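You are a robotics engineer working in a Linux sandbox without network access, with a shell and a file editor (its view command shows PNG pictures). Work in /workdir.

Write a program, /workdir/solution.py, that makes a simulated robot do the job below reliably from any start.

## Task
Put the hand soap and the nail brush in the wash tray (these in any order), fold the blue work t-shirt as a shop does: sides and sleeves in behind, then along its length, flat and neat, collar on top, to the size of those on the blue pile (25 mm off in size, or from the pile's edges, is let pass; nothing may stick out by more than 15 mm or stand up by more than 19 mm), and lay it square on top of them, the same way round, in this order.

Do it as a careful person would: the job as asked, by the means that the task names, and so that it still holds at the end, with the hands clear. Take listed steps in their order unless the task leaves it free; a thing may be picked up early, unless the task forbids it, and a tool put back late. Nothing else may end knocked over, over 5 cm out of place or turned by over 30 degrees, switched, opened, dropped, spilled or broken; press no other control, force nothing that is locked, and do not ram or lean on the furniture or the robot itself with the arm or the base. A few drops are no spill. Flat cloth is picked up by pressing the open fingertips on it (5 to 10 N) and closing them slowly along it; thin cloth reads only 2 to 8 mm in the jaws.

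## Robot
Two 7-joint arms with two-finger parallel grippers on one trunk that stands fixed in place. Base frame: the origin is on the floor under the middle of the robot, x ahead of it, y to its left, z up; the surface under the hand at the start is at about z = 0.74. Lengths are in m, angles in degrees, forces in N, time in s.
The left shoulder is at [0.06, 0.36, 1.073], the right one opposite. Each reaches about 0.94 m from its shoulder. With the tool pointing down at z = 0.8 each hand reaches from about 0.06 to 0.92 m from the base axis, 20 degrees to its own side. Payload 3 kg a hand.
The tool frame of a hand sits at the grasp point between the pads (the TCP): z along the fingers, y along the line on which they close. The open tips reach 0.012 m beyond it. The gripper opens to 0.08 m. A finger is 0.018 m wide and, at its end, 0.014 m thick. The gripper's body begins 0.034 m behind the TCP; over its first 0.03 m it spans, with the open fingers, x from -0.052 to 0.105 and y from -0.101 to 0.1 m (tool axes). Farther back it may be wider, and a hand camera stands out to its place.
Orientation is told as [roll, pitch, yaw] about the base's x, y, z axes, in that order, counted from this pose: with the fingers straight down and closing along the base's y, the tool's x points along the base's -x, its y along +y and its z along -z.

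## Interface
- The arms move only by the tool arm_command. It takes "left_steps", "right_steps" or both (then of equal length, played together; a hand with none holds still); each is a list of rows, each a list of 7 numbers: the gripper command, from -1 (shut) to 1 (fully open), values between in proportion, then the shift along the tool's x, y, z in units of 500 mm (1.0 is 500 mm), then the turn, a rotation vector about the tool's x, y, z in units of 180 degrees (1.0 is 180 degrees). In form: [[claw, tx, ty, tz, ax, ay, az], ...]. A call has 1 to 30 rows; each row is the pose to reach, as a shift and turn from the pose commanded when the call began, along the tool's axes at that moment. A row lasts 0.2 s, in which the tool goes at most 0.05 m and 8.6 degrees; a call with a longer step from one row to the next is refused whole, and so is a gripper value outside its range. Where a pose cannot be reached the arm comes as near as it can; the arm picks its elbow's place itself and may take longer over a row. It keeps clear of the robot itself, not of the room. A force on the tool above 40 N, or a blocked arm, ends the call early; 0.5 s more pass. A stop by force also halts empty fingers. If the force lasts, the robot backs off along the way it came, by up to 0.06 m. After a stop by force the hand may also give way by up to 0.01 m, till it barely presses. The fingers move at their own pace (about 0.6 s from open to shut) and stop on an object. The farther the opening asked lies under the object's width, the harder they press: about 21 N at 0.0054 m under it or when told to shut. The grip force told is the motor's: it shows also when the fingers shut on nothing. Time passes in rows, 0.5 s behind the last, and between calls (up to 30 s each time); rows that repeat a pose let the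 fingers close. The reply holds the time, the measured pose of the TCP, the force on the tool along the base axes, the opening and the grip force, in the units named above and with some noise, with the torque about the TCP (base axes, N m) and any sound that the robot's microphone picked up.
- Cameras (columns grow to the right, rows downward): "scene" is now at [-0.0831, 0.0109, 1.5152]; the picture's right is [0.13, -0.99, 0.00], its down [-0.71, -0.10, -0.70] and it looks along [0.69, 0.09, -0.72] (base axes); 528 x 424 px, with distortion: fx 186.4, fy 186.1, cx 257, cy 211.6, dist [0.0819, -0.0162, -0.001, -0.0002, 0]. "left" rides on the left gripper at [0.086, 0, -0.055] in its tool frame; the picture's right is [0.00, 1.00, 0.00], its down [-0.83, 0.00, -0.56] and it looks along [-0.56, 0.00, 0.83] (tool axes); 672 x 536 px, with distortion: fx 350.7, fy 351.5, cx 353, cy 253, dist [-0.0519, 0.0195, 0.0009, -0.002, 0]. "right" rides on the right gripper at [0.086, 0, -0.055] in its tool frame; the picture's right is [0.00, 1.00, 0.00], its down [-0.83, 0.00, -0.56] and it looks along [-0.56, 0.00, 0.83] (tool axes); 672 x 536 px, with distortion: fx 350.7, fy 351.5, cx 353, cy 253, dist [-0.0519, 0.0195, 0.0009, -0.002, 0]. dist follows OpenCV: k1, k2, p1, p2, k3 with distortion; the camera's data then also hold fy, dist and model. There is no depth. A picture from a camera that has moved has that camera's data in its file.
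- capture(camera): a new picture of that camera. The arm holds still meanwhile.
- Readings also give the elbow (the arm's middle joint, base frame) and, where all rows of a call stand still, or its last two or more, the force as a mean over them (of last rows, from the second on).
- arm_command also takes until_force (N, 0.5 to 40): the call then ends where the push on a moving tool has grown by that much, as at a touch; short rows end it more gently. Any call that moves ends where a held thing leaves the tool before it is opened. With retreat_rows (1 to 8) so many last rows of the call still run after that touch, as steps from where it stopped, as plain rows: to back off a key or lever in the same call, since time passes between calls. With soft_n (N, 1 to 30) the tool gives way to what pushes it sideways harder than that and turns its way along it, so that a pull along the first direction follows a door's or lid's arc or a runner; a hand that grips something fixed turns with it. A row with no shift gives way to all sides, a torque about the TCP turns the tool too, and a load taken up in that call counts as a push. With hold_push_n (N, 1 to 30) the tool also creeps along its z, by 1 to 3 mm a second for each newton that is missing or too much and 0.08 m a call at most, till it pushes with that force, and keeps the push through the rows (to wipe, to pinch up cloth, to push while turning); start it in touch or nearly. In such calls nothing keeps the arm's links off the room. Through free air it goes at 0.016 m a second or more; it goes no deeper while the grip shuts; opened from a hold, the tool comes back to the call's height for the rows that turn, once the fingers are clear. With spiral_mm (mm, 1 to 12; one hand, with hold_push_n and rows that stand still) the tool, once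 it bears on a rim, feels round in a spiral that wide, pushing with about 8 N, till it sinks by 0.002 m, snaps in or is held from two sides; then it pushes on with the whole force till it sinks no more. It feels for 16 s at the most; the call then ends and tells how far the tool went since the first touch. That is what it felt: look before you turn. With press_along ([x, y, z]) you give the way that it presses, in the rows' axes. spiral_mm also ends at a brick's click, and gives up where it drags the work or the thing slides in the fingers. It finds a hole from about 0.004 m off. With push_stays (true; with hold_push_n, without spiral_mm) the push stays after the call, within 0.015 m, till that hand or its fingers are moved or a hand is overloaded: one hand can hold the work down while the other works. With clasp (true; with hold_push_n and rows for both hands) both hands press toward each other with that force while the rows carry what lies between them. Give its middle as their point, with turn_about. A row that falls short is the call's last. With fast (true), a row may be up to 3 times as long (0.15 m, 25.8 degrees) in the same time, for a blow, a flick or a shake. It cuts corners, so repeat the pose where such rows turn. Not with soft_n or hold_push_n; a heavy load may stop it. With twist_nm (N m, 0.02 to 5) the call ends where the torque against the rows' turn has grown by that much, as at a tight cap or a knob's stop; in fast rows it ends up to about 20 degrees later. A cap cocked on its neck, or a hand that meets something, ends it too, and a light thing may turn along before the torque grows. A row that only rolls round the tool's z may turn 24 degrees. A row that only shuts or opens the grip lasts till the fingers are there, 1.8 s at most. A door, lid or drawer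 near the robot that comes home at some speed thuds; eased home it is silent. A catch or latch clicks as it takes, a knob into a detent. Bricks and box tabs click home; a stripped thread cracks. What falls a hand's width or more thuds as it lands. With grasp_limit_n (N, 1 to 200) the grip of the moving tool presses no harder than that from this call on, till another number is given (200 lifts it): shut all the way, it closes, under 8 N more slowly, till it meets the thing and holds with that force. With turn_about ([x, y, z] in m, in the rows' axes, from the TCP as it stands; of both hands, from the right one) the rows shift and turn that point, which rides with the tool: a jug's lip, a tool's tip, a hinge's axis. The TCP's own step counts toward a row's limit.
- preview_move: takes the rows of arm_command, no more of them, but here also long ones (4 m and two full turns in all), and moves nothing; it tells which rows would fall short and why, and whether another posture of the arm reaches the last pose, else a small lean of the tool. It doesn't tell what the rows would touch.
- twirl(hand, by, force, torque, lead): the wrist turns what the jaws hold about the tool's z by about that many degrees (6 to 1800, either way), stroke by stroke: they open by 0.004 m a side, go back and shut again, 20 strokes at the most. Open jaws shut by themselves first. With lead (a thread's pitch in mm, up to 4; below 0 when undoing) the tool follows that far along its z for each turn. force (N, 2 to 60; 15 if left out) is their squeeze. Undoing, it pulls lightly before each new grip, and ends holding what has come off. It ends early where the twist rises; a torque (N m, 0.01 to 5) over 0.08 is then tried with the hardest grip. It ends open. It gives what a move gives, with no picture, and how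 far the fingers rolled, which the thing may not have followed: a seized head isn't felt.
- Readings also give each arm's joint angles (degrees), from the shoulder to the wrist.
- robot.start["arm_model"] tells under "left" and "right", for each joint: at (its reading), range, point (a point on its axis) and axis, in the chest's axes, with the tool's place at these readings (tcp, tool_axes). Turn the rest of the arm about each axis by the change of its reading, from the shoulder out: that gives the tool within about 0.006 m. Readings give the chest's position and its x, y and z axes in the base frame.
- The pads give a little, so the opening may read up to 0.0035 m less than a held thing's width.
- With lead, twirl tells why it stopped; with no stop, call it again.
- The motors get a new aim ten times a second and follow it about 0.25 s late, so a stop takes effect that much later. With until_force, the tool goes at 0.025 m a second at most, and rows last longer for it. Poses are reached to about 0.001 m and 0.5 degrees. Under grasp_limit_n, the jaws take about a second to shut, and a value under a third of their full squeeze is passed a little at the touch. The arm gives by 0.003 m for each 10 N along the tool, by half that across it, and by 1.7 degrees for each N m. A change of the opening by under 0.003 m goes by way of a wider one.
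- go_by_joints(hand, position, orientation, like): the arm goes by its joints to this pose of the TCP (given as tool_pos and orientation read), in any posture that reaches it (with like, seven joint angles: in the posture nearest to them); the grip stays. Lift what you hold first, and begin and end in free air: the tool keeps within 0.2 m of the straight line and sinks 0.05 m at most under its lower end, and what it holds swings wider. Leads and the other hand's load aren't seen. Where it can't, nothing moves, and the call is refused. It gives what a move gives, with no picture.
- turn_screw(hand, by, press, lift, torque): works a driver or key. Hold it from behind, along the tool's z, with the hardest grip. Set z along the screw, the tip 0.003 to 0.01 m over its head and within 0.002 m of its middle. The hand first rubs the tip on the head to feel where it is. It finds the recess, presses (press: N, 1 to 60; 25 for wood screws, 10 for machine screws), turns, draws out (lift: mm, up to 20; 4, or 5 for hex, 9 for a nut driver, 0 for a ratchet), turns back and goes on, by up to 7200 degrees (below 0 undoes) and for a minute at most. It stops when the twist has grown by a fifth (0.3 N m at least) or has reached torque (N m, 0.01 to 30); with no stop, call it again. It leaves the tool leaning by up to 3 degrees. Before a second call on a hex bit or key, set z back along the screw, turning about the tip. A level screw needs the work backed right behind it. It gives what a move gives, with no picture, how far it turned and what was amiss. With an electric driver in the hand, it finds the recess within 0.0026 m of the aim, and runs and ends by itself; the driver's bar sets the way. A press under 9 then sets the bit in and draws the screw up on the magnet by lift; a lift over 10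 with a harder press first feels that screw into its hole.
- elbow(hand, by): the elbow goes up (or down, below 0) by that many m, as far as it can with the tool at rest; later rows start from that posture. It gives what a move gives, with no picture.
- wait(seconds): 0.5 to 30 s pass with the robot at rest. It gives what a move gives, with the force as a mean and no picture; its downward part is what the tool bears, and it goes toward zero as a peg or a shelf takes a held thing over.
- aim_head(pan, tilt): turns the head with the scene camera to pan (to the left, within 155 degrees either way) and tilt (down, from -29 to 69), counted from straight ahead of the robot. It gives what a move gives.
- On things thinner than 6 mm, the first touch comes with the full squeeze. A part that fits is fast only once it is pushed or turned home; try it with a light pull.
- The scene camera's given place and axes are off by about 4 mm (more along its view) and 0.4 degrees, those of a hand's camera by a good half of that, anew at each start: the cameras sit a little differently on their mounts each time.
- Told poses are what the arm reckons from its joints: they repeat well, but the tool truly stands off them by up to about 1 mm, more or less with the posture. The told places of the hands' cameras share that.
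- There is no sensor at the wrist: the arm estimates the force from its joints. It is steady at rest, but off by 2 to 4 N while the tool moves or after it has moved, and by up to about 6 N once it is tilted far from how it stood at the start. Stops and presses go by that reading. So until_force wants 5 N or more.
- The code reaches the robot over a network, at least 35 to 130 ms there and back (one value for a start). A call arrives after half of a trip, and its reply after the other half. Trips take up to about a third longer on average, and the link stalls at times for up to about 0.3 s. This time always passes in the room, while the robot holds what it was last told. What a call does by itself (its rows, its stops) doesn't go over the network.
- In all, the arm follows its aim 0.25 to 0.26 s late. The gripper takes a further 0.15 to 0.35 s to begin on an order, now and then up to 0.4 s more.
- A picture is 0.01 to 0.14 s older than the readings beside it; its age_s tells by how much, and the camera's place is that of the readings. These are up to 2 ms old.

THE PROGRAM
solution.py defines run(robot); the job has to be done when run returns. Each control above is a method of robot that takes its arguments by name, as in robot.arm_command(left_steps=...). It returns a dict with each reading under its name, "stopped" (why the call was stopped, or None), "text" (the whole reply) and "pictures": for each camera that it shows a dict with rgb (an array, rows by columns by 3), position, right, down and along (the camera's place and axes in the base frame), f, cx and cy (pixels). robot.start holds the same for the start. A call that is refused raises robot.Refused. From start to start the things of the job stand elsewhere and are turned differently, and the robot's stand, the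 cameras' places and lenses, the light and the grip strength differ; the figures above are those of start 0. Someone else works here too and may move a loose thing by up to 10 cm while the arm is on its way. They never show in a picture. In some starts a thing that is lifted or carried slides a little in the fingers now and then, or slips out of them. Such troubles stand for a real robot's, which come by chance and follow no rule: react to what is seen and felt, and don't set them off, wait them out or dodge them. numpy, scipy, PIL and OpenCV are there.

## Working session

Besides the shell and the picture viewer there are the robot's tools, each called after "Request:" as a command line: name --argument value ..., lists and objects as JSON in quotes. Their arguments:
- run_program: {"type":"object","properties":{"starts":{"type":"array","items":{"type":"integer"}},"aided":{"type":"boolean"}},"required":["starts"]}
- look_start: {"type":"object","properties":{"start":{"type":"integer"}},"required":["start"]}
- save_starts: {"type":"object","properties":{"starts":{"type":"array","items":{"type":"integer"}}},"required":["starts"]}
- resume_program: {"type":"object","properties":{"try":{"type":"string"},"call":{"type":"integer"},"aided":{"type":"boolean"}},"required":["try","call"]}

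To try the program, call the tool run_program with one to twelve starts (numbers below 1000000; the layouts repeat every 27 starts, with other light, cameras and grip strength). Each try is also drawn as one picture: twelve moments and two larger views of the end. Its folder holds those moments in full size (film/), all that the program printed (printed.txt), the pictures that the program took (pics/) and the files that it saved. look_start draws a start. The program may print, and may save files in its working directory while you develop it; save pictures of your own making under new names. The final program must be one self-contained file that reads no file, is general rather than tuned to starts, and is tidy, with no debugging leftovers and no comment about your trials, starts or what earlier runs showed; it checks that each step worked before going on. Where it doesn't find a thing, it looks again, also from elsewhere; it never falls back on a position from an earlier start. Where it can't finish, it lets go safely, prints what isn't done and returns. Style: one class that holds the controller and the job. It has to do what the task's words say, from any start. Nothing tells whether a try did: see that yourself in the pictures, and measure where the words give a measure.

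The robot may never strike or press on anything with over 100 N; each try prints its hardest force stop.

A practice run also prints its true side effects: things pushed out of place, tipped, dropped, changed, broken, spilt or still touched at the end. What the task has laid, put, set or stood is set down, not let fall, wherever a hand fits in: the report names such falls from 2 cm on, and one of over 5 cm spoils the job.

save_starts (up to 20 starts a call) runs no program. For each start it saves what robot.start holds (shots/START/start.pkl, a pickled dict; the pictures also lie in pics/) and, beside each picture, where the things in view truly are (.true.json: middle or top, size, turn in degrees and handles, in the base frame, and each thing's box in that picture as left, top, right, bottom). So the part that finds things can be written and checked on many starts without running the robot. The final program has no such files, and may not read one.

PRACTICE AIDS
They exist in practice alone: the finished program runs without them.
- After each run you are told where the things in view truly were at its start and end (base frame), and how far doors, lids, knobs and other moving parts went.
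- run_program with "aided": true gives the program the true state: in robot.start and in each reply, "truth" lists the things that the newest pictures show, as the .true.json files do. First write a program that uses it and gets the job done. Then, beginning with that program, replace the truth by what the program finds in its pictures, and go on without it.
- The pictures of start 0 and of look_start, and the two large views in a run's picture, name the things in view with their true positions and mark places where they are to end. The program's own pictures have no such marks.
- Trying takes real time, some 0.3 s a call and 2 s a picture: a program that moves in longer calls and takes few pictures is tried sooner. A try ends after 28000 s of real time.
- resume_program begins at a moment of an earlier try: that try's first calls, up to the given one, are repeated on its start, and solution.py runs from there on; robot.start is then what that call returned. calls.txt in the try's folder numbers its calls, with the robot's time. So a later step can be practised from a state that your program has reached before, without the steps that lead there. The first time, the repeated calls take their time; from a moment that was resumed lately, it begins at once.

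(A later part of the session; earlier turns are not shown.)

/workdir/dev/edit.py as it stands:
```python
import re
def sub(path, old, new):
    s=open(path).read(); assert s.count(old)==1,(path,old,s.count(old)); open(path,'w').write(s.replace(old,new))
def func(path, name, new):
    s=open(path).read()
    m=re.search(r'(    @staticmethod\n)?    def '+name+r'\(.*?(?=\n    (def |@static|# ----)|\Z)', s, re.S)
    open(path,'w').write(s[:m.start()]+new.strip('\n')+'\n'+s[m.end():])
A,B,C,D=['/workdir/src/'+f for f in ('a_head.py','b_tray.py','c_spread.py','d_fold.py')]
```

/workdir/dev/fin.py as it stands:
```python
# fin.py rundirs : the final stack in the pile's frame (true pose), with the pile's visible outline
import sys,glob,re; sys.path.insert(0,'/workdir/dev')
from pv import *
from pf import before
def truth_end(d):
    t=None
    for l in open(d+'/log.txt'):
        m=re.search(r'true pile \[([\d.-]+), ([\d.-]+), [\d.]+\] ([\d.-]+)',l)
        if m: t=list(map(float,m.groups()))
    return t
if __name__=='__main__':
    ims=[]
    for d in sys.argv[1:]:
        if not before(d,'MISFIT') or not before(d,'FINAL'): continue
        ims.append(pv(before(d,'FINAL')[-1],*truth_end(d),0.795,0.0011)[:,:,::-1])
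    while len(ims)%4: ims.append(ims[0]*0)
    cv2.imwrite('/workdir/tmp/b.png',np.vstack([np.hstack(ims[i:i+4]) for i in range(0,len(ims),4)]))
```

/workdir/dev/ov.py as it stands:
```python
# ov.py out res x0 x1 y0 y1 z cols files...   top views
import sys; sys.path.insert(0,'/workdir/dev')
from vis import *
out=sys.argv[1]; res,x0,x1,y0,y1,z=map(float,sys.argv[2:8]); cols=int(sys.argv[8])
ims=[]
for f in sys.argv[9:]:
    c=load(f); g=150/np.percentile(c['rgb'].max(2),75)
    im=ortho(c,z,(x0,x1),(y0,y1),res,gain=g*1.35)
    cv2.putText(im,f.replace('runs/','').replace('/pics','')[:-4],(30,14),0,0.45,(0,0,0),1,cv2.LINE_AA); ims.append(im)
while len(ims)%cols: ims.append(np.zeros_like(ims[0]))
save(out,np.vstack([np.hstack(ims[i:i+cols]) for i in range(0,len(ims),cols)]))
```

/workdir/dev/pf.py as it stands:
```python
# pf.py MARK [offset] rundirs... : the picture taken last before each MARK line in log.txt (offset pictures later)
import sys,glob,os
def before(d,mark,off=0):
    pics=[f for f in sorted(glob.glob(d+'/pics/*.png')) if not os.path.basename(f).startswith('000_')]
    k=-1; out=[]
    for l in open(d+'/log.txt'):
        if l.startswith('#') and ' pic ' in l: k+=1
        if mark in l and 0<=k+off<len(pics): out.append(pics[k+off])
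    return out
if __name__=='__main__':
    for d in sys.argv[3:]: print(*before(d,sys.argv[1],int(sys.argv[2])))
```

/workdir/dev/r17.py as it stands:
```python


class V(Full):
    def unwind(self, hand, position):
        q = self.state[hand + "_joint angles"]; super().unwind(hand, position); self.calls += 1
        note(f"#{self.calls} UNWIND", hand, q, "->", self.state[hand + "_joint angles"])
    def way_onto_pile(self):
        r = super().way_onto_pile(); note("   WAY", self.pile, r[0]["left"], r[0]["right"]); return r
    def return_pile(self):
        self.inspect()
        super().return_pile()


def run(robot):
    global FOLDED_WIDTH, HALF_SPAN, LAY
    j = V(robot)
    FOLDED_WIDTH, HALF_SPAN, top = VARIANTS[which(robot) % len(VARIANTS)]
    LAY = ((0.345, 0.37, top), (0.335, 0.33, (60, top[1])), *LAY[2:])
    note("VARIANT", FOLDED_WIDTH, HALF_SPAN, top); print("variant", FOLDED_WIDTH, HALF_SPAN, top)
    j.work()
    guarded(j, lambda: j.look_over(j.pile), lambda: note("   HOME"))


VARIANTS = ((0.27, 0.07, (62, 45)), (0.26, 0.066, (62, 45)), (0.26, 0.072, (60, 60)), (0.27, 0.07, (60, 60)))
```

Request:
run_program --starts '[12,13,14,15,16,17,18,19,20,21,22,25]' --aided true

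```text
start 12: the program ran to its end; ended at 342 s after 166 calls; force stops 0; side effects: none; picture: runs/037_start12/film.png
truly, at the start (base frame, m): hand soap middle [0.681, -0.228, 0.752], turned -87.0 degrees; wash tray top [0.695, 0.33, 0.744], turned -90.0 degrees; nail brush middle [0.59, -0.306, 0.753], turned -72.0 degrees; blue work t-shirt middle [0.768, -0.025, 0.764], its own corners (two of the hem, then the upper outer ends) [[0.737, 0.15, 0.75], [0.764, 0.064, 0.741], [0.823, 0.102, 0.741], [0.798, 0.021, 0.784]], the middle of its top edge [0.762, 0.011, 0.776], 22% lying open; wash tray middle [0.695, 0.33, 0.751], turned -90.0 degrees; folded blue t-shirt middle [0.853, -0.525, 0.769], turned -104.0 degrees; folded blue t-shirt middle [0.854, -0.529, 0.749], turned -106.0 degrees
truly, at the end (base frame, m): hand soap middle [0.725, 0.327, 0.756], turned -90.0 degrees; wash tray top [0.696, 0.328, 0.744], turned -90.0 degrees; nail brush middle [0.659, 0.327, 0.757], turned -90.0 degrees; blue work t-shirt middle [0.839, -0.526, 0.793], its own corners (two of the hem, then the upper outer ends) [[0.99, -0.467, 0.784], [0.974, -0.613, 0.793], [0.913, -0.565, 0.784], [0.931, -0.556, 0.803]], the middle of its top edge [1.016, -0.564, 0.781], 28% lying open
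variant 0.27 0.07 (62, 45)
strip [  0.71   -0.126 -88.109   0.685   0.261]
misfit (array([0.001, 0.017, 0.007, 0.01 ]), array([0.005, 0.003, 0.003, 0.013]))

start 13: the program ran to its end; ended at 342 s after 159 calls; force stops 1, the hardest at 40 N; side effects: none; picture: runs/037_start13/film.png
truly, at the start (base frame, m): hand soap middle [0.607, -0.181, 0.752], turned -85.0 degrees; wash tray top [0.695, 0.33, 0.744], turned -90.0 degrees; nail brush middle [0.669, -0.236, 0.753], turned -92.0 degrees; blue work t-shirt middle [0.768, -0.025, 0.764], its own corners (two of the hem, then the upper outer ends) [[0.737, 0.15, 0.75], [0.764, 0.064, 0.741], [0.823, 0.102, 0.741], [0.798, 0.021, 0.784]], the middle of its top edge [0.762, 0.011, 0.776], 22% lying open; wash tray middle [0.695, 0.33, 0.751], turned -90.0 degrees
truly, at the end (base frame, m): hand soap middle [0.724, 0.322, 0.756], turned -90.0 degrees; wash tray top [0.695, 0.327, 0.744], turned -90.0 degrees; nail brush middle [0.656, 0.327, 0.757], turned -89.0 degrees; blue work t-shirt middle [0.848, -0.472, 0.793], its own corners (two of the hem, then the upper outer ends) [[0.986, -0.394, 0.792], [0.966, -0.536, 0.79], [0.937, -0.498, 0.784], [0.937, -0.494, 0.8]], the middle of its top edge [1.031, -0.463, 0.781], 28% lying open
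variant 0.26 0.066 (62, 45)
strip [  0.692  -0.129 -88.863   0.681   0.263]
misfit (array([0.004, 0.01 , 0.007, 0.011]), array([0.011, 0.005, 0.005, 0.019]))

start 14: the program ran to its end; ended at 340 s after 153 calls; force stops 0; side effects: none; picture: runs/037_start14/film.png
truly, at the start (base frame, m): hand soap middle [0.614, -0.141, 0.752], turned -93.0 degrees; wash tray top [0.695, 0.33, 0.744], turned -90.0 degrees; nail brush middle [0.663, -0.243, 0.753], turned -73.0 degrees; blue work t-shirt middle [0.768, -0.025, 0.764], its own corners (two of the hem, then the upper outer ends) [[0.737, 0.15, 0.75], [0.764, 0.064, 0.741], [0.823, 0.102, 0.741], [0.798, 0.021, 0.784]], the middle of its top edge [0.762, 0.011, 0.776], 22% lying open; wash tray middle [0.695, 0.33, 0.751], turned -90.0 degrees
truly, at the end (base frame, m): hand soap middle [0.73, 0.329, 0.756], turned -90.0 degrees; wash tray top [0.696, 0.329, 0.744], turned -90.0 degrees; nail brush middle [0.662, 0.329, 0.757], turned -90.0 degrees; blue work t-shirt middle [0.835, -0.483, 0.793], its own corners (two of the hem, then the upper outer ends) [[0.992, -0.427, 0.788], [0.969, -0.534, 0.8], [0.92, -0.485, 0.784], [0.913, -0.528, 0.803]], the middle of its top edge [1.008, -0.493, 0.781], 27% lying open
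variant 0.26 0.072 (60, 60)
strip [  0.694  -0.124 -88.423   0.691   0.257]
misfit (array([ 0.003,  0.006,  0.011, -0.002]), array([0.005, 0.004, 0.004, 0.018]))

start 15: the program ran to its end; ended at 314 s after 147 calls; force stops 0; side effects: none; picture: runs/037_start15/film.png
truly, at the start (base frame, m): hand soap middle [0.609, -0.152, 0.752], turned -86.0 degrees; wash tray top [0.695, 0.33, 0.744], turned -90.0 degrees; nail brush middle [0.629, -0.276, 0.753], turned -60.0 degrees; blue work t-shirt middle [0.768, -0.025, 0.764], its own corners (two of the hem, then the upper outer ends) [[0.737, 0.15, 0.75], [0.764, 0.064, 0.741], [0.823, 0.102, 0.741], [0.798, 0.021, 0.784]], the middle of its top edge [0.762, 0.011, 0.776], 22% lying open; wash tray middle [0.695, 0.33, 0.751], turned -90.0 degrees
truly, at the end (base frame, m): hand soap middle [0.718, 0.328, 0.756], turned -90.0 degrees; wash tray top [0.696, 0.332, 0.744], turned -90.0 degrees; nail brush middle [0.658, 0.332, 0.757], turned -90.0 degrees; blue work t-shirt middle [0.773, -0.519, 0.793], its own corners (two of the hem, then the upper outer ends) [[0.941, -0.464, 0.785], [0.905, -0.593, 0.787], [0.868, -0.54, 0.786], [0.836, -0.567, 0.793]], the middle of its top edge [0.944, -0.549, 0.781], 28% lying open
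variant 0.27 0.07 (60, 60)
strip [  0.687  -0.113 -89.177   0.686   0.264]
misfit (array([ 0.002,  0.01 ,  0.01 , -0.   ]), array([0.006, 0.004, 0.004, 0.013]))

start 16: the program ran to its end; ended at 336 s after 160 calls; force stops 0; side effects: none; picture: runs/037_start16/film.png
truly, at the start (base frame, m): hand soap middle [0.689, -0.287, 0.752], turned -58.0 degrees; wash tray top [0.695, 0.33, 0.744], turned -90.0 degrees; nail brush middle [0.61, -0.25, 0.753], turned -99.0 degrees; blue work t-shirt middle [0.768, -0.025, 0.764], its own corners (two of the hem, then the upper outer ends) [[0.737, 0.151, 0.75], [0.764, 0.064, 0.741], [0.823, 0.102, 0.741], [0.798, 0.022, 0.784]], the middle of its top edge [0.762, 0.011, 0.776], 22% lying open; wash tray middle [0.695, 0.33, 0.751], turned -90.0 degrees
truly, at the end (base frame, m): hand soap middle [0.727, 0.328, 0.756], turned -90.0 degrees; wash tray top [0.694, 0.33, 0.744], turned -90.0 degrees; nail brush middle [0.66, 0.33, 0.757], turned -89.0 degrees; blue work t-shirt middle [0.807, -0.493, 0.793], its own corners (two of the hem, then the upper outer ends) [[0.963, -0.431, 0.785], [0.937, -0.557, 0.787], [0.882, -0.519, 0.784], [0.89, -0.527, 0.801]], the middle of its top edge [0.987, -0.523, 0.781], 27% lying open
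variant 0.27 0.07 (62, 45)
strip [  0.707  -0.128 -88.627   0.683   0.257]
misfit (array([0.002, 0.009, 0.008, 0.011]), array([0.004, 0.008, 0.003, 0.018]))

start 17: the program ran to its end; ended at 284 s after 132 calls; force stops 0; side effects: none; picture: runs/037_start17/film.png
truly, at the start (base frame, m): hand soap middle [0.587, -0.104, 0.752], turned -91.0 degrees; wash tray top [0.695, 0.33, 0.744], turned -90.0 degrees; nail brush middle [0.609, -0.202, 0.753], turned -60.0 degrees; blue work t-shirt middle [0.768, -0.025, 0.764], its own corners (two of the hem, then the upper outer ends) [[0.737, 0.15, 0.75], [0.764, 0.064, 0.741], [0.823, 0.102, 0.741], [0.798, 0.021, 0.784]], the middle of its top edge [0.762, 0.011, 0.776], 22% lying open; wash tray middle [0.695, 0.33, 0.751], turned -90.0 degrees
truly, at the end (base frame, m): hand soap middle [0.725, 0.324, 0.756], turned -90.0 degrees; wash tray top [0.697, 0.327, 0.744], turned -90.0 degrees; nail brush middle [0.658, 0.326, 0.757], turned -89.0 degrees; blue work t-shirt middle [0.851, -0.494, 0.794], its own corners (two of the hem, then the upper outer ends) [[0.945, -0.403, 0.802], [0.996, -0.523, 0.801], [0.935, -0.475, 0.784], [0.946, -0.496, 0.803]], the middle of its top edge [1.022, -0.423, 0.781], 28% lying open
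variant 0.26 0.066 (62, 45)
strip [  0.695  -0.118 -88.23    0.681   0.269]
misfit (array([0.001, 0.006, 0.006, 0.013]), array([0.004, 0.003, 0.004, 0.014]))

start 18: the program ran to its end; ended at 328 s after 153 calls; force stops 1, the hardest at 40 N; side effects: none; picture: runs/037_start18/film.png
truly, at the start (base frame, m): hand soap middle [0.626, -0.149, 0.752], turned -121.0 degrees; wash tray top [0.695, 0.33, 0.744], turned -90.0 degrees; nail brush middle [0.606, -0.277, 0.753], turned -99.0 degrees; blue work t-shirt middle [0.768, -0.025, 0.764], its own corners (two of the hem, then the upper outer ends) [[0.737, 0.15, 0.75], [0.764, 0.064, 0.741], [0.823, 0.102, 0.741], [0.798, 0.021, 0.784]], the middle of its top edge [0.762, 0.011, 0.776], 22% lying open; wash tray middle [0.695, 0.33, 0.751], turned -90.0 degrees
truly, at the end (base frame, m): hand soap middle [0.72, 0.326, 0.756], turned -90.0 degrees; wash tray top [0.694, 0.331, 0.744], turned -90.0 degrees; nail brush middle [0.657, 0.333, 0.757], turned -90.0 degrees; blue work t-shirt middle [0.803, -0.535, 0.791], its own corners (two of the hem, then the upper outer ends) [[0.945, -0.53, 0.804], [0.913, -0.725, 0.785], [0.878, -0.568, 0.784], [0.906, -0.561, 0.787]], the middle of its top edge [0.97, -0.584, 0.781], 29% lying open
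variant 0.26 0.072 (60, 60)
strip [  0.679  -0.1   -89.727   0.685   0.25 ]
misfit (array([0.016, 0.017, 0.01 , 0.001]), array([0.011, 0.012, 0.002, 0.018]))

start 19: the program ran to its end; ended at 443 s after 202 calls; force stops 1, the hardest at 40 N; side effects: none; picture: runs/037_start19/film.png
truly, at the start (base frame, m): hand soap middle [0.69, -0.267, 0.752], turned -82.0 degrees; wash tray top [0.695, 0.33, 0.744], turned -90.0 degrees; nail brush middle [0.608, -0.252, 0.753], turned -92.0 degrees; blue work t-shirt middle [0.768, -0.025, 0.764], its own corners (two of the hem, then the upper outer ends) [[0.737, 0.151, 0.75], [0.764, 0.064, 0.741], [0.823, 0.102, 0.741], [0.798, 0.022, 0.784]], the middle of its top edge [0.762, 0.011, 0.776], 22% lying open; wash tray middle [0.695, 0.33, 0.751], turned -90.0 degrees; folded blue t-shirt middle [0.792, -0.533, 0.769], turned -93.0 degrees; folded blue t-shirt middle [0.797, -0.545, 0.749], turned -95.0 degrees
truly, at the end (base frame, m): hand soap middle [0.726, 0.336, 0.756], turned -90.0 degrees; wash tray top [0.695, 0.334, 0.744], turned -90.0 degrees; nail brush middle [0.654, 0.331, 0.757], turned -90.0 degrees; blue work t-shirt middle [0.758, -0.542, 0.792], its own corners (two of the hem, then the upper outer ends) [[0.927, -0.469, 0.784], [0.906, -0.611, 0.787], [0.841, -0.547, 0.785], [0.819, -0.585, 0.794]], the middle of its top edge [0.928, -0.538, 0.781], 27% lying open
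variant 0.27 0.07 (60, 60)
strip [  0.692  -0.133 -89.204   0.702   0.27 ]
misfit (array([-0.   ,  0.009,  0.01 , -0.004]), array([0.004, 0.007, 0.005, 0.014]))

start 20: the program ran to its end; ended at 353 s after 166 calls; force stops 0; side effects: none; picture: runs/037_start20/film.png
truly, at the start (base frame, m): hand soap middle [0.702, -0.267, 0.752], turned -94.0 degrees; wash tray top [0.695, 0.33, 0.744], turned -90.0 degrees; nail brush middle [0.605, -0.313, 0.753], turned -93.0 degrees; blue work t-shirt middle [0.768, -0.025, 0.764], its own corners (two of the hem, then the upper outer ends) [[0.737, 0.15, 0.75], [0.764, 0.064, 0.741], [0.823, 0.102, 0.741], [0.798, 0.021, 0.784]], the middle of its top edge [0.762, 0.011, 0.776], 22% lying open; wash tray middle [0.695, 0.33, 0.751], turned -90.0 degrees
truly, at the end (base frame, m): hand soap middle [0.724, 0.328, 0.756], turned -90.0 degrees; wash tray top [0.697, 0.332, 0.744], turned -90.0 degrees; nail brush middle [0.664, 0.331, 0.757], turned -91.0 degrees; blue work t-shirt middle [0.856, -0.523, 0.792], its own corners (two of the hem, then the upper outer ends) [[0.998, -0.484, 0.784], [0.967, -0.584, 0.788], [0.935, -0.524, 0.788], [0.94, -0.541, 0.805]], the middle of its top edge [1.037, -0.523, 0.781], 29% lying open
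variant 0.27 0.07 (62, 45)
strip [  0.693  -0.14  -89.651   0.677   0.27 ]
misfit (array([0.009, 0.013, 0.011, 0.011]), array([0.01 , 0.004, 0.003, 0.02 ]))

start 21: the program ran to its end; ended at 314 s after 147 calls; force stops 0; side effects: none; picture: runs/037_start21/film.png
truly, at the start (base frame, m): hand soap middle [0.601, -0.145, 0.752], turned -121.0 degrees; wash tray top [0.695, 0.33, 0.744], turned -90.0 degrees; nail brush middle [0.658, -0.279, 0.753], turned -94.0 degrees; blue work t-shirt middle [0.768, -0.025, 0.764], its own corners (two of the hem, then the upper outer ends) [[0.737, 0.15, 0.75], [0.764, 0.064, 0.741], [0.823, 0.102, 0.741], [0.798, 0.021, 0.784]], the middle of its top edge [0.762, 0.011, 0.776], 22% lying open; wash tray middle [0.695, 0.33, 0.751], turned -90.0 degrees; folded blue t-shirt middle [0.828, -0.5, 0.769], turned -95.0 degrees
truly, at the end (base frame, m): hand soap middle [0.723, 0.327, 0.756], turned -89.0 degrees; wash tray top [0.697, 0.331, 0.744], turned -89.0 degrees; nail brush middle [0.659, 0.33, 0.757], turned -89.0 degrees; blue work t-shirt middle [0.807, -0.492, 0.792], its own corners (two of the hem, then the upper outer ends) [[0.957, -0.449, 0.784], [0.948, -0.574, 0.786], [0.887, -0.517, 0.784], [0.896, -0.532, 0.799]], the middle of its top edge [0.987, -0.492, 0.781], 28% lying open
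variant 0.26 0.066 (62, 45)
strip [  0.683  -0.121 -89.226   0.681   0.268]
misfit (array([0.002, 0.009, 0.007, 0.007]), array([0.005, 0.008, 0.003, 0.017]))

start 22: the program ran to its end; ended at 338 s after 161 calls; force stops 0; side effects: none; picture: runs/037_start22/film.png
truly, at the start (base frame, m): hand soap middle [0.615, -0.183, 0.752], turned -90.0 degrees; wash tray top [0.695, 0.33, 0.744], turned -90.0 degrees; nail brush middle [0.586, -0.337, 0.753], turned -103.0 degrees; blue work t-shirt middle [0.768, -0.025, 0.764], its own corners (two of the hem, then the upper outer ends) [[0.737, 0.151, 0.75], [0.764, 0.064, 0.741], [0.823, 0.102, 0.741], [0.798, 0.022, 0.784]], the middle of its top edge [0.762, 0.011, 0.776], 22% lying open; wash tray middle [0.695, 0.33, 0.751], turned -90.0 degrees; folded blue t-shirt middle [0.835, -0.419, 0.769], turned -85.0 degrees; folded blue t-shirt middle [0.84, -0.423, 0.749], turned -88.0 degrees
truly, at the end (base frame, m): hand soap middle [0.726, 0.324, 0.756], turned -90.0 degrees; wash tray top [0.696, 0.33, 0.744], turned -90.0 degrees; nail brush middle [0.658, 0.343, 0.757], turned -91.0 degrees; blue work t-shirt middle [0.811, -0.421, 0.792], its own corners (two of the hem, then the upper outer ends) [[0.944, -0.336, 0.786], [0.985, -0.488, 0.789], [0.896, -0.421, 0.788], [0.889, -0.412, 0.798]], the middle of its top edge [0.984, -0.411, 0.781], 28% lying open
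variant 0.26 0.072 (60, 60)
strip [  0.697  -0.123 -88.947   0.694   0.265]
misfit (array([ 0.008,  0.019,  0.01 , -0.   ]), array([0.012, 0.007, 0.003, 0.016]))

start 25: the program ran to its end; ended at 334 s after 158 calls; force stops 1, the hardest at 40 N; side effects: none; picture: runs/037_start25/film.png
truly, at the start (base frame, m): hand soap middle [0.582, 0.018, 0.752], turned -83.0 degrees; wash tray top [0.695, 0.43, 0.744], turned -90.0 degrees; nail brush middle [0.615, -0.149, 0.753], turned -72.0 degrees; blue work t-shirt middle [0.768, 0.075, 0.764], its own corners (two of the hem, then the upper outer ends) [[0.737, 0.25, 0.75], [0.764, 0.164, 0.741], [0.823, 0.202, 0.741], [0.798, 0.121, 0.784]], the middle of its top edge [0.762, 0.111, 0.776], 22% lying open; wash tray middle [0.695, 0.43, 0.751], turned -90.0 degrees
truly, at the end (base frame, m): hand soap middle [0.725, 0.433, 0.756], turned -90.0 degrees; wash tray top [0.696, 0.433, 0.744], turned -90.0 degrees; nail brush middle [0.662, 0.433, 0.757], turned -90.0 degrees; blue work t-shirt middle [0.839, -0.445, 0.795], its own corners (two of the hem, then the upper outer ends) [[0.959, -0.371, 0.781], [0.948, -0.448, 0.79], [0.948, -0.426, 0.786], [0.923, -0.438, 0.804]], the middle of its top edge [1.03, -0.393, 0.781], 30% lying open
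variant 0.26 0.066 (62, 45)
strip [  0.671  -0.139 -90.977   0.687   0.278]
misfit (array([0.007, 0.009, 0.008, 0.029]), array([0.004, 0.017, 0.003, 0.017]))
```

```bash
cd /workdir; python dev/fin.py runs/037_start{12,16,20,13,17,21,25,14,18,22,15,19}; python dev/st.py runs/037_start{12,16,20,13,17,21,25,14,18,22,15,19}
```

```text
037_start12 pct 10/50/90/99 [14. 21. 32. 45.] true top [50]
037_start16 pct 10/50/90/99 [18. 26. 35. 46.] true top [46]
037_start20 pct 10/50/90/99 [22. 30. 37. 41.] true top [36]
037_start13 pct 10/50/90/99 [17. 27. 34. 43.] true top [41]
037_start17 pct 10/50/90/99 [17. 24. 35. 48.] true top [53]
037_start21 pct 10/50/90/99 [-14.  30.  70.  70.] true top [47]
037_start25 pct 10/50/90/99 [25. 32. 44. 47.] true top [48]
037_start14 pct 10/50/90/99 [24. 29. 39. 49.] true top [45]
037_start18 pct 10/50/90/99 [-14.  18.  70.  70.] true top [41]
037_start22 pct 10/50/90/99 [16. 27. 34. 38.] true top [39]
037_start15 pct 10/50/90/99 [-14.  25.  70.  70.] true top [37]
037_start19 pct 10/50/90/99 [-14.   6.  70.  70.] true top [46]
```

View /workdir/tmp/b.png

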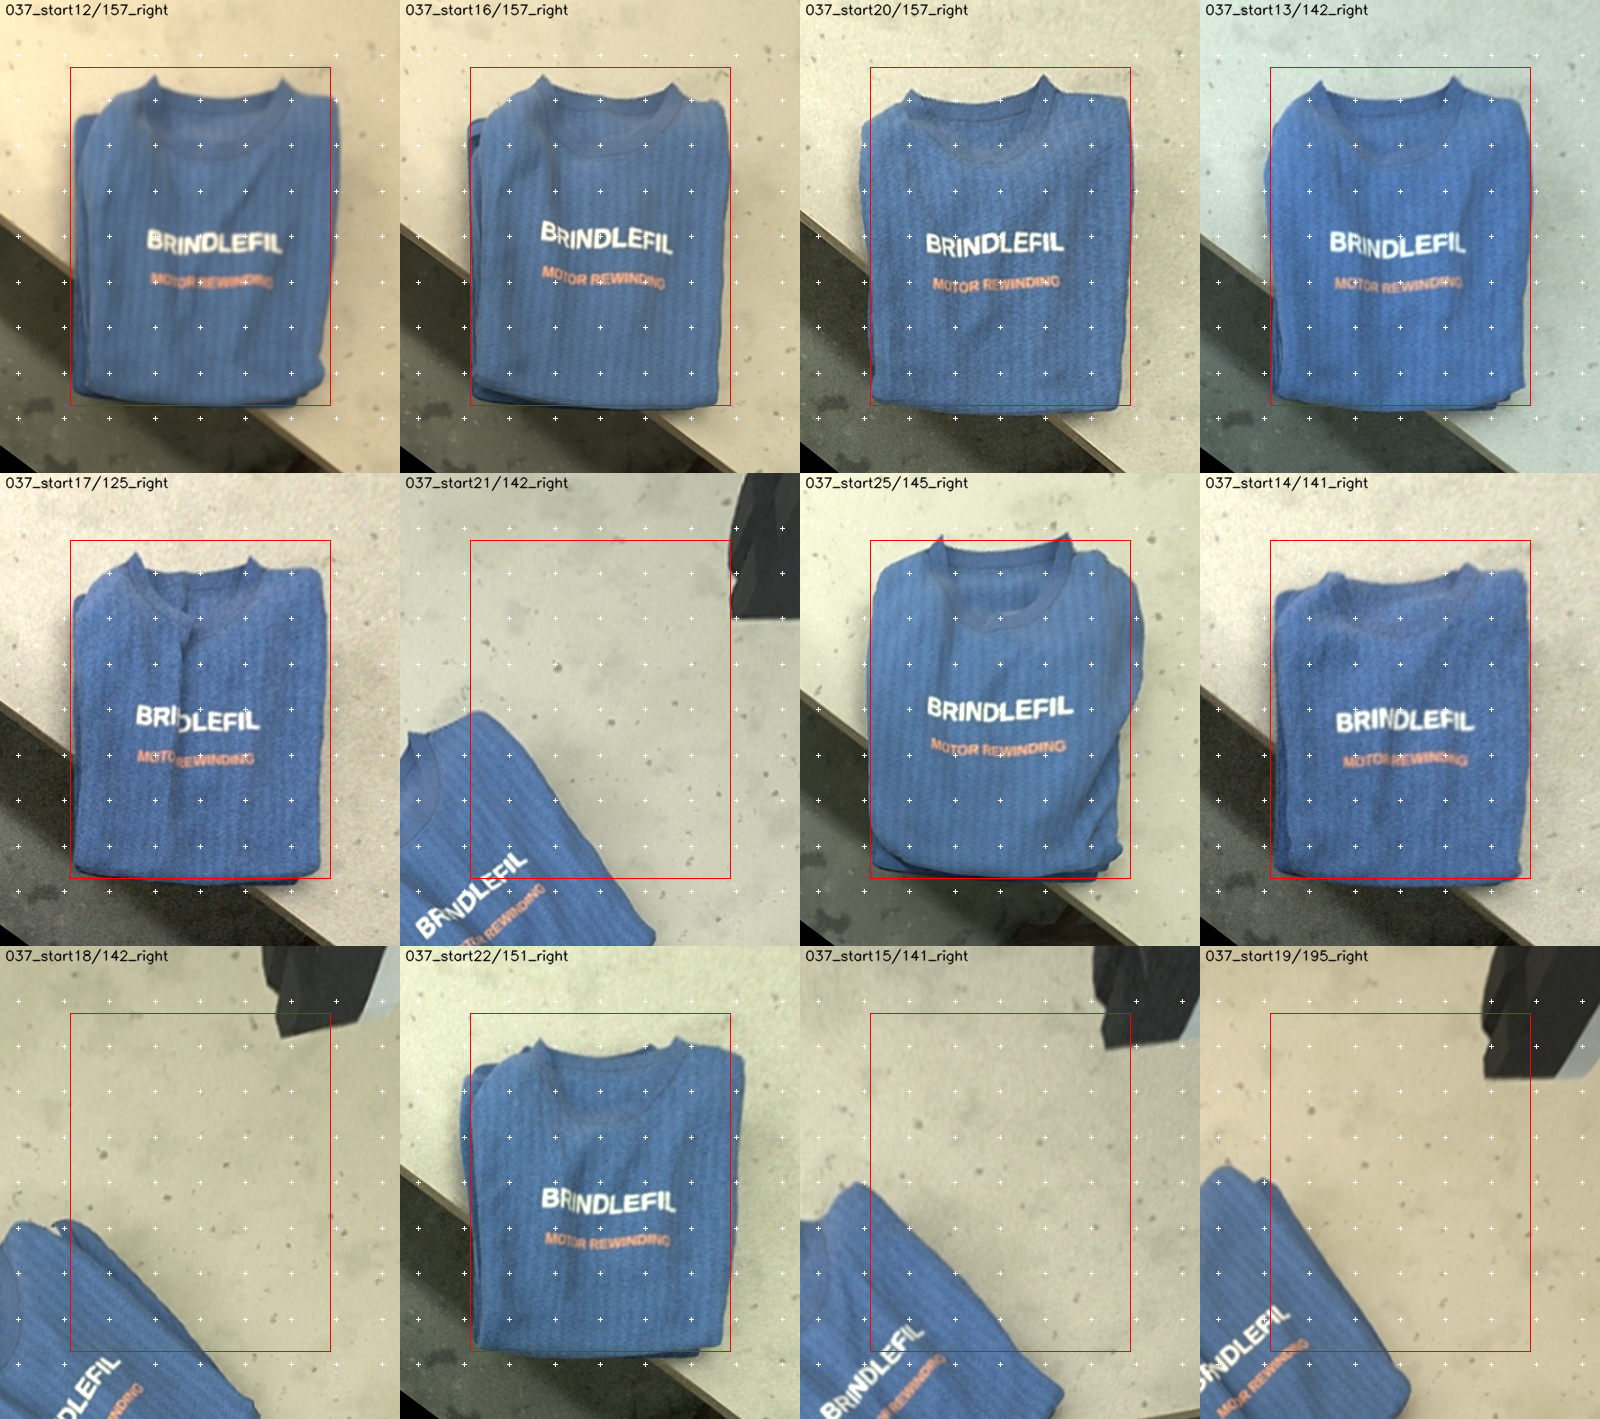

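```bash
cd /workdir; for s in 12 13 19 25; do grep "^#.* r=" runs/037_start$s/log.txt | tail -1 | cut -c1-60; done; ls -la --time-style=full-iso runs/037_start19/film.png runs/037_start12/solution.py | cut -c30-; python - <<'EOF'
import sys; sys.path.insert(0,'dev')
from edit import *
sub('dev/fin.py',"        m=re.search(","        if 'FINAL' in l: break\n        m=re.search(")
EOF
python dev/fin.py runs/037_start{21,18,15,19}; python dev/st.py runs/037_start{12,16,20,13,17,21,25,14,18,22,15,19}
```

```text
#165 t=341.9 r=2534 look_over>raise_hands  
#158 t=341.7 r=2535 look_over>raise_hands  
#201 t=443.1 r=3081 look_over>raise_hands  
#157 t=333.9 r=2752 look_over>raise_hands  
495 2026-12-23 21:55:22.327984614 +0000 runs/037_start12/solution.py
135 1970-01-01 00:00:00.000000000 +0000 runs/037_start19/film.png
037_start12 pct 10/50/90/99 [14. 21. 32. 45.] true top [50]
037_start16 pct 10/50/90/99 [18. 26. 35. 46.] true top [46]
037_start20 pct 10/50/90/99 [22. 30. 37. 41.] true top [36]
037_start13 pct 10/50/90/99 [17. 27. 34. 43.] true top [41]
037_start17 pct 10/50/90/99 [17. 24. 35. 48.] true top [53]
037_start21 pct 10/50/90/99 [19. 24. 32. 53.] true top [47]
037_start25 pct 10/50/90/99 [25. 32. 44. 47.] true top [48]
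037_start14 pct 10/50/90/99 [24. 29. 39. 49.] true top [45]
037_start18 pct 10/50/90/99 [21. 26. 33. 39.] true top [41]
037_start22 pct 10/50/90/99 [16. 27. 34. 38.] true top [39]
037_start15 pct 10/50/90/99 [18. 25. 32. 35.] true top [37]
037_start19 pct 10/50/90/99 [13. 19. 27. 56.] true top [46]
```

View /workdir/tmp/c.png

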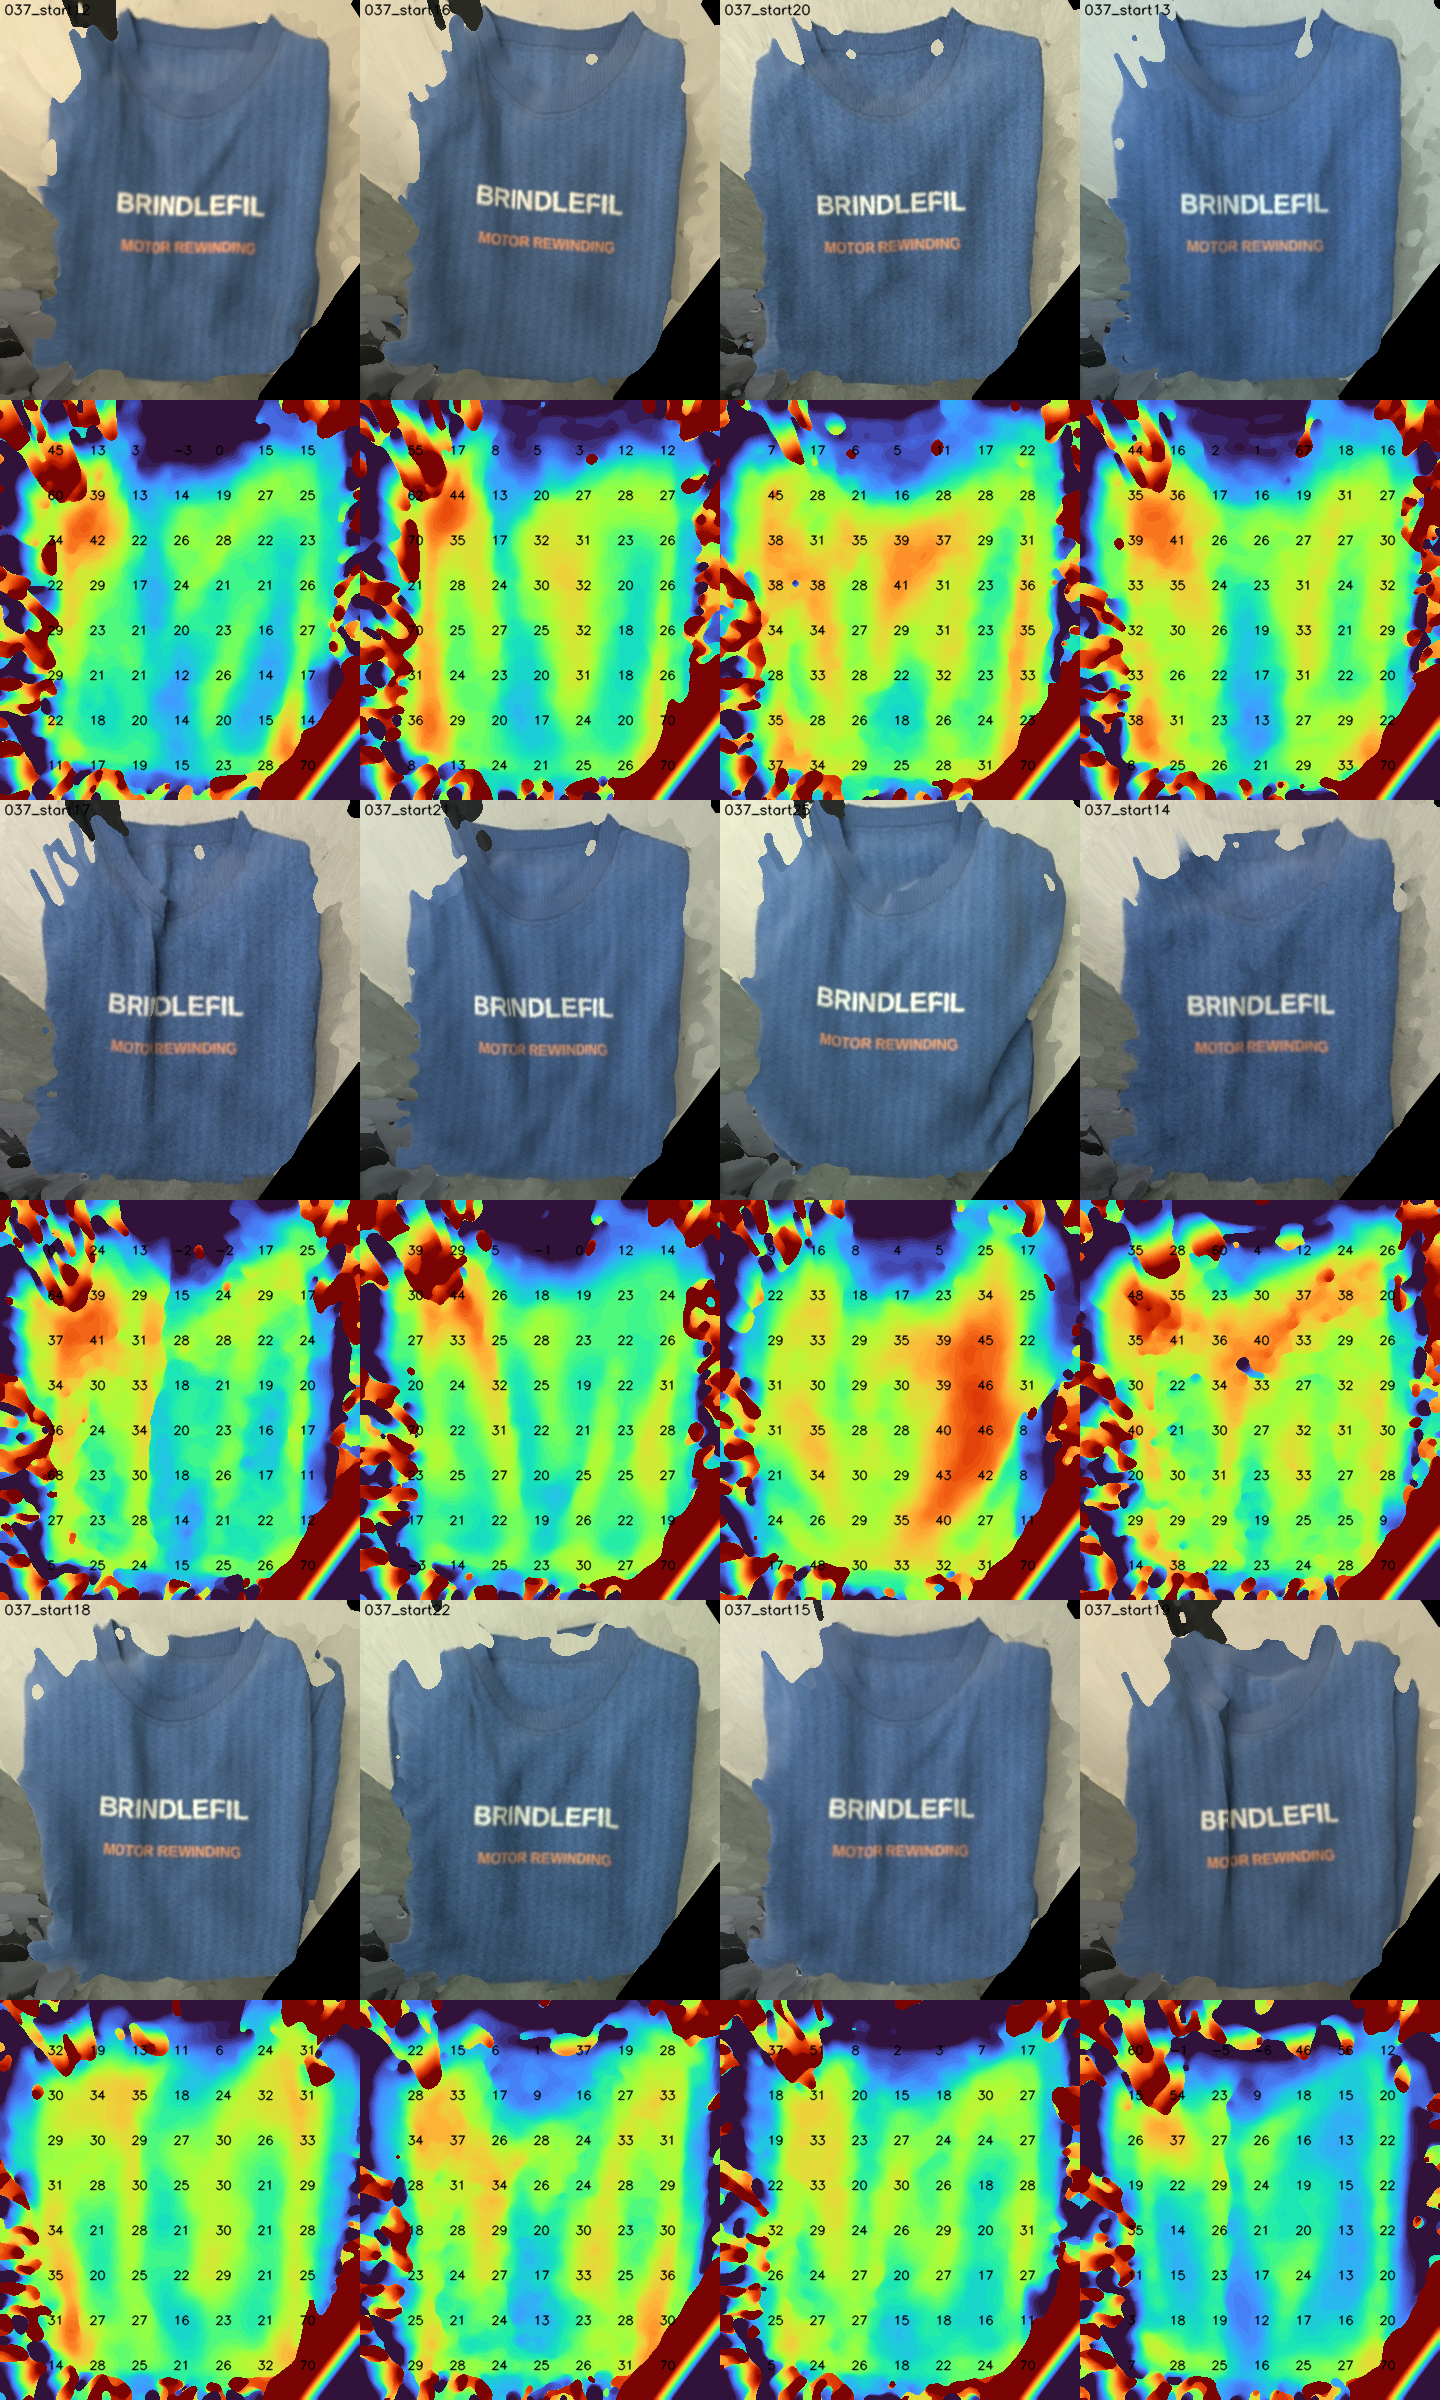

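```bash
cd /workdir; cat dev/pf.py; python dev/ov.py tmp/a.png 0.0016 0.5 0.88 -0.2 0.66 0.752 3 $(python dev/pf.py STRIP 0 runs/037_start{12,16,20,13,17,21,25,14,18,22,15,19})
```

```text
# pf.py MARK [offset] rundirs... : the picture taken last before each MARK line in log.txt (offset pictures later)
import sys,glob,os
def before(d,mark,off=0):
    pics=[f for f in sorted(glob.glob(d+'/pics/*.png')) if not os.path.basename(f).startswith('000_')]
    k=-1; out=[]
    for l in open(d+'/log.txt'):
        if l.startswith('#') and ' pic ' in l: k+=1
        if mark in l and 0<=k+off<len(pics): out.append(pics[k+off])
    return out
if __name__=='__main__':
    for d in sys.argv[3:]: print(*before(d,sys.argv[1],int(sys.argv[2])))
```

View /workdir/tmp/a.png

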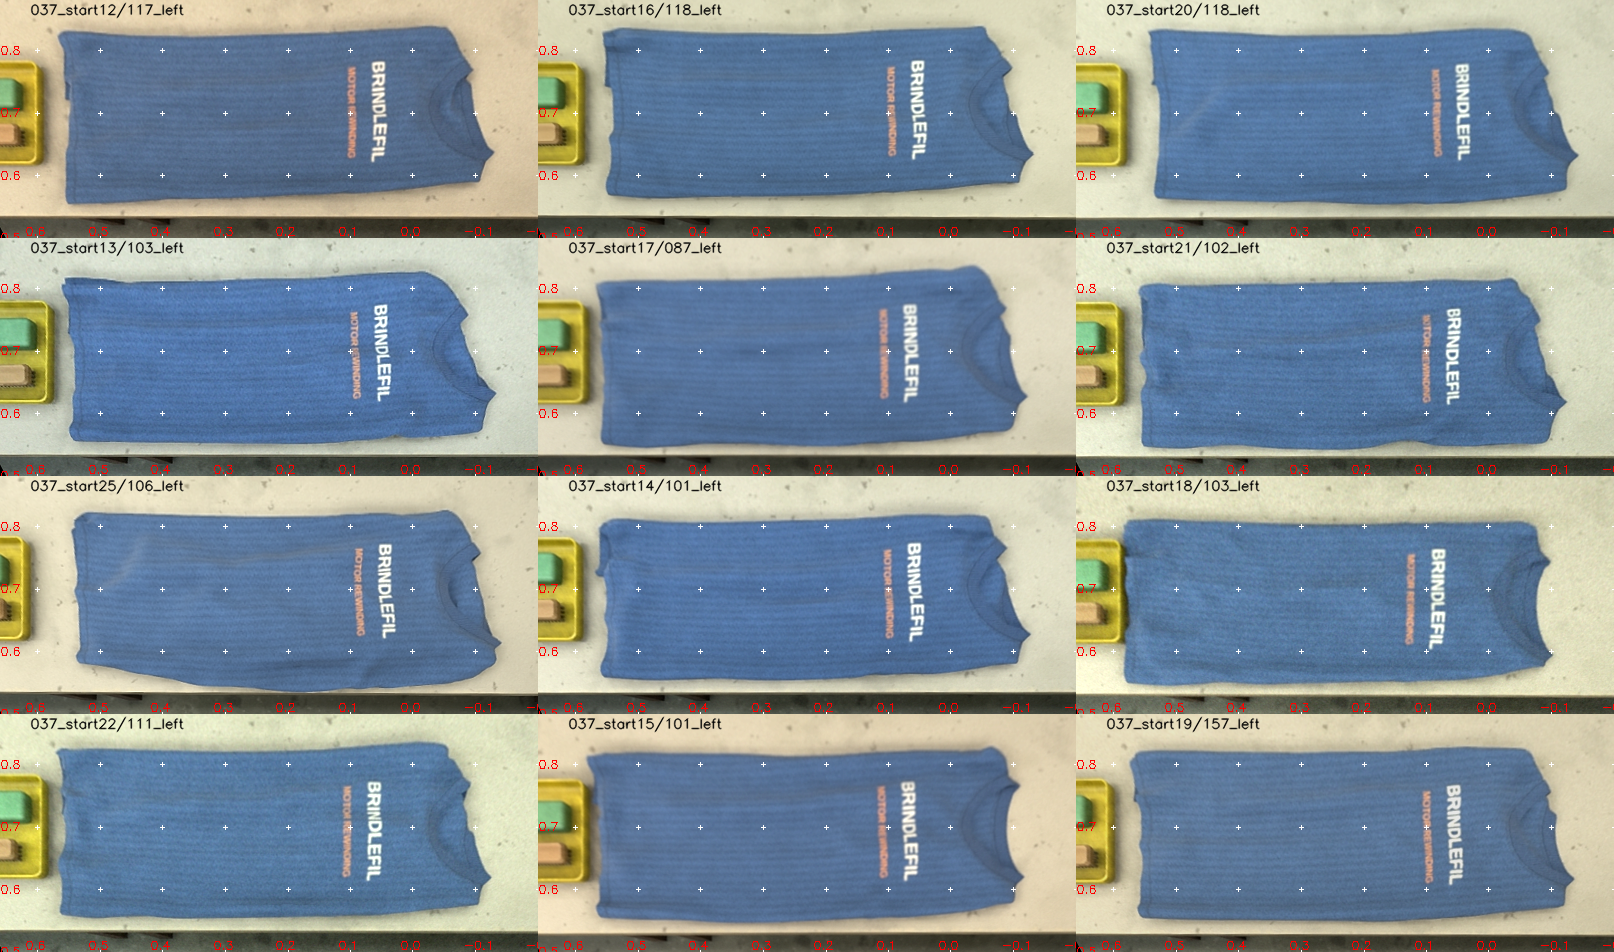

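```bash
cd /workdir; cat > dev/sf.py <<'EOF'
import sys,re,numpy as np
for d in sys.argv[1:]:
    L=open(d+'/log.txt').read().split('\n')
    i=max(k for k,l in enumerate(L) if 'FOLDLINE' in l); j=[k for k,l in enumerate(L) if 'STRIP' in l][0]
    n=sum('FOLDLINE' in l for l in L)
    f=list(map(float,re.findall(r'-?\d+\.\d*',L[i])))
    t=[round(float(l.split()[-1]),1) for l in L[i:j] if 'TENSION' in l]
    hs=[]
    for k in range(i,j):
        if L[k].startswith('#') and ('lead>sweep' in L[k] or 'pinch>grip' in L[k]):
            a,b=[list(map(float,re.findall(r'-?\d+\.\d*',L[k+m]))) for m in (1,2)] if L[k+2].strip().startswith('r ') else (None,None)
            if a: hs.append((round(a[1]-b[1],3),round(a[6]*1000,1),round(b[6]*1000,1),round((b[8]-a[8])/2,1)))
    print(d[5:],'n',n,'line',round(np.hypot(f[0]-f[2],f[1]-f[3]),3),'T',t,hs[0][:3],[h[0] for h in hs[1:]],[h[3] for h in hs[1:]],hs[-1][1:3])
EOF
python dev/sf.py runs/037_start{12,16,20,13,17,21,25,14,18,22,15,19}; python dev/ov.py tmp/a.png 0.0018 0.5 1.0 -0.3 0.56 0.744 3 $(for s in 12 16 17 21 15 18; do python dev/pf.py FOLDLINE 0 runs/037_start$s | tr ' ' '\n' | tail -1; done)
```

```text
037_start12 n 1 line 0.584 T [3.2, 2.1] (0.54, 4.3, 5.3) [0.6, 0.594, 0.589, 0.588] [3.2, 2.1, 2.0, 0.1] (4.1, 5.0)
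037_start16 n 1 line 0.591 T [2.4, 1.5] (0.544, 6.1, 7.6) [0.605, 0.604, 0.605, 0.601] [2.4, 1.6, 2.3, 1.0] (5.3, 6.8)
037_start20 n 1 line 0.581 T [2.1, 1.4] (0.531, 4.4, 6.2) [0.593, 0.592, 0.594, 0.589] [2.1, 1.4, 2.6, 1.5] (4.2, 5.2)
037_start13 n 1 line 0.58 T [3.8, 2.3] (0.535, 5.3, 4.8) [0.593, 0.586, 0.584, 0.582] [3.8, 2.3, 1.0, 0.9] (5.3, 4.6)
037_start17 n 1 line 0.583 T [0.8, 3.2] (0.598, 4.3, 4.7) [0.602, 0.594, 0.592] [3.2, 1.4, 0.2] (4.3, 4.7)
037_start21 n 1 line 0.571 T [3.3, 2.4] (0.583, 4.3, 4.9) [0.577, 0.574, 0.568] [2.5, 2.0, 1.2] (4.3, 4.9)
037_start25 n 2 line 0.603 T [2.5, 2.6] (0.559, 4.2, 6.8) [0.617, 0.613, 0.61, 0.608] [2.5, 2.6, 1.9, 1.7] (4.2, 6.5)
037_start14 n 1 line 0.591 T [5.7, 1.9] (0.543, 5.9, 6.7) [0.602, 0.588, 0.587] [5.7, 1.9, 0.9] (4.8, 4.8)
037_start18 n 1 line 0.606 T [1.5, 1.0] (0.557, 4.6, 4.9) [0.618, 0.62, 0.623, 0.618] [1.6, 1.0, 1.6, 0.9] (4.4, 4.8)
037_start22 n 1 line 0.585 T [2.7, 2.4] (0.538, 4.8, 6.1) [0.597, 0.594, 0.592, 0.587] [2.6, 2.5, 2.5, 1.8] (4.8, 4.8)
037_start15 n 1 line 0.621 T [2.5, 2.1] (0.637, 4.8, 4.8) [0.633, 0.633, 0.629] [2.1, 2.1, 0.8] (4.8, 4.8)
037_start19 n 3 line 0.594 T [2.5, 1.7] (0.608, 4.4, 6.8) [0.605, 0.606, 0.603] [1.8, 1.2, 2.3] (4.4, 6.8)
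```

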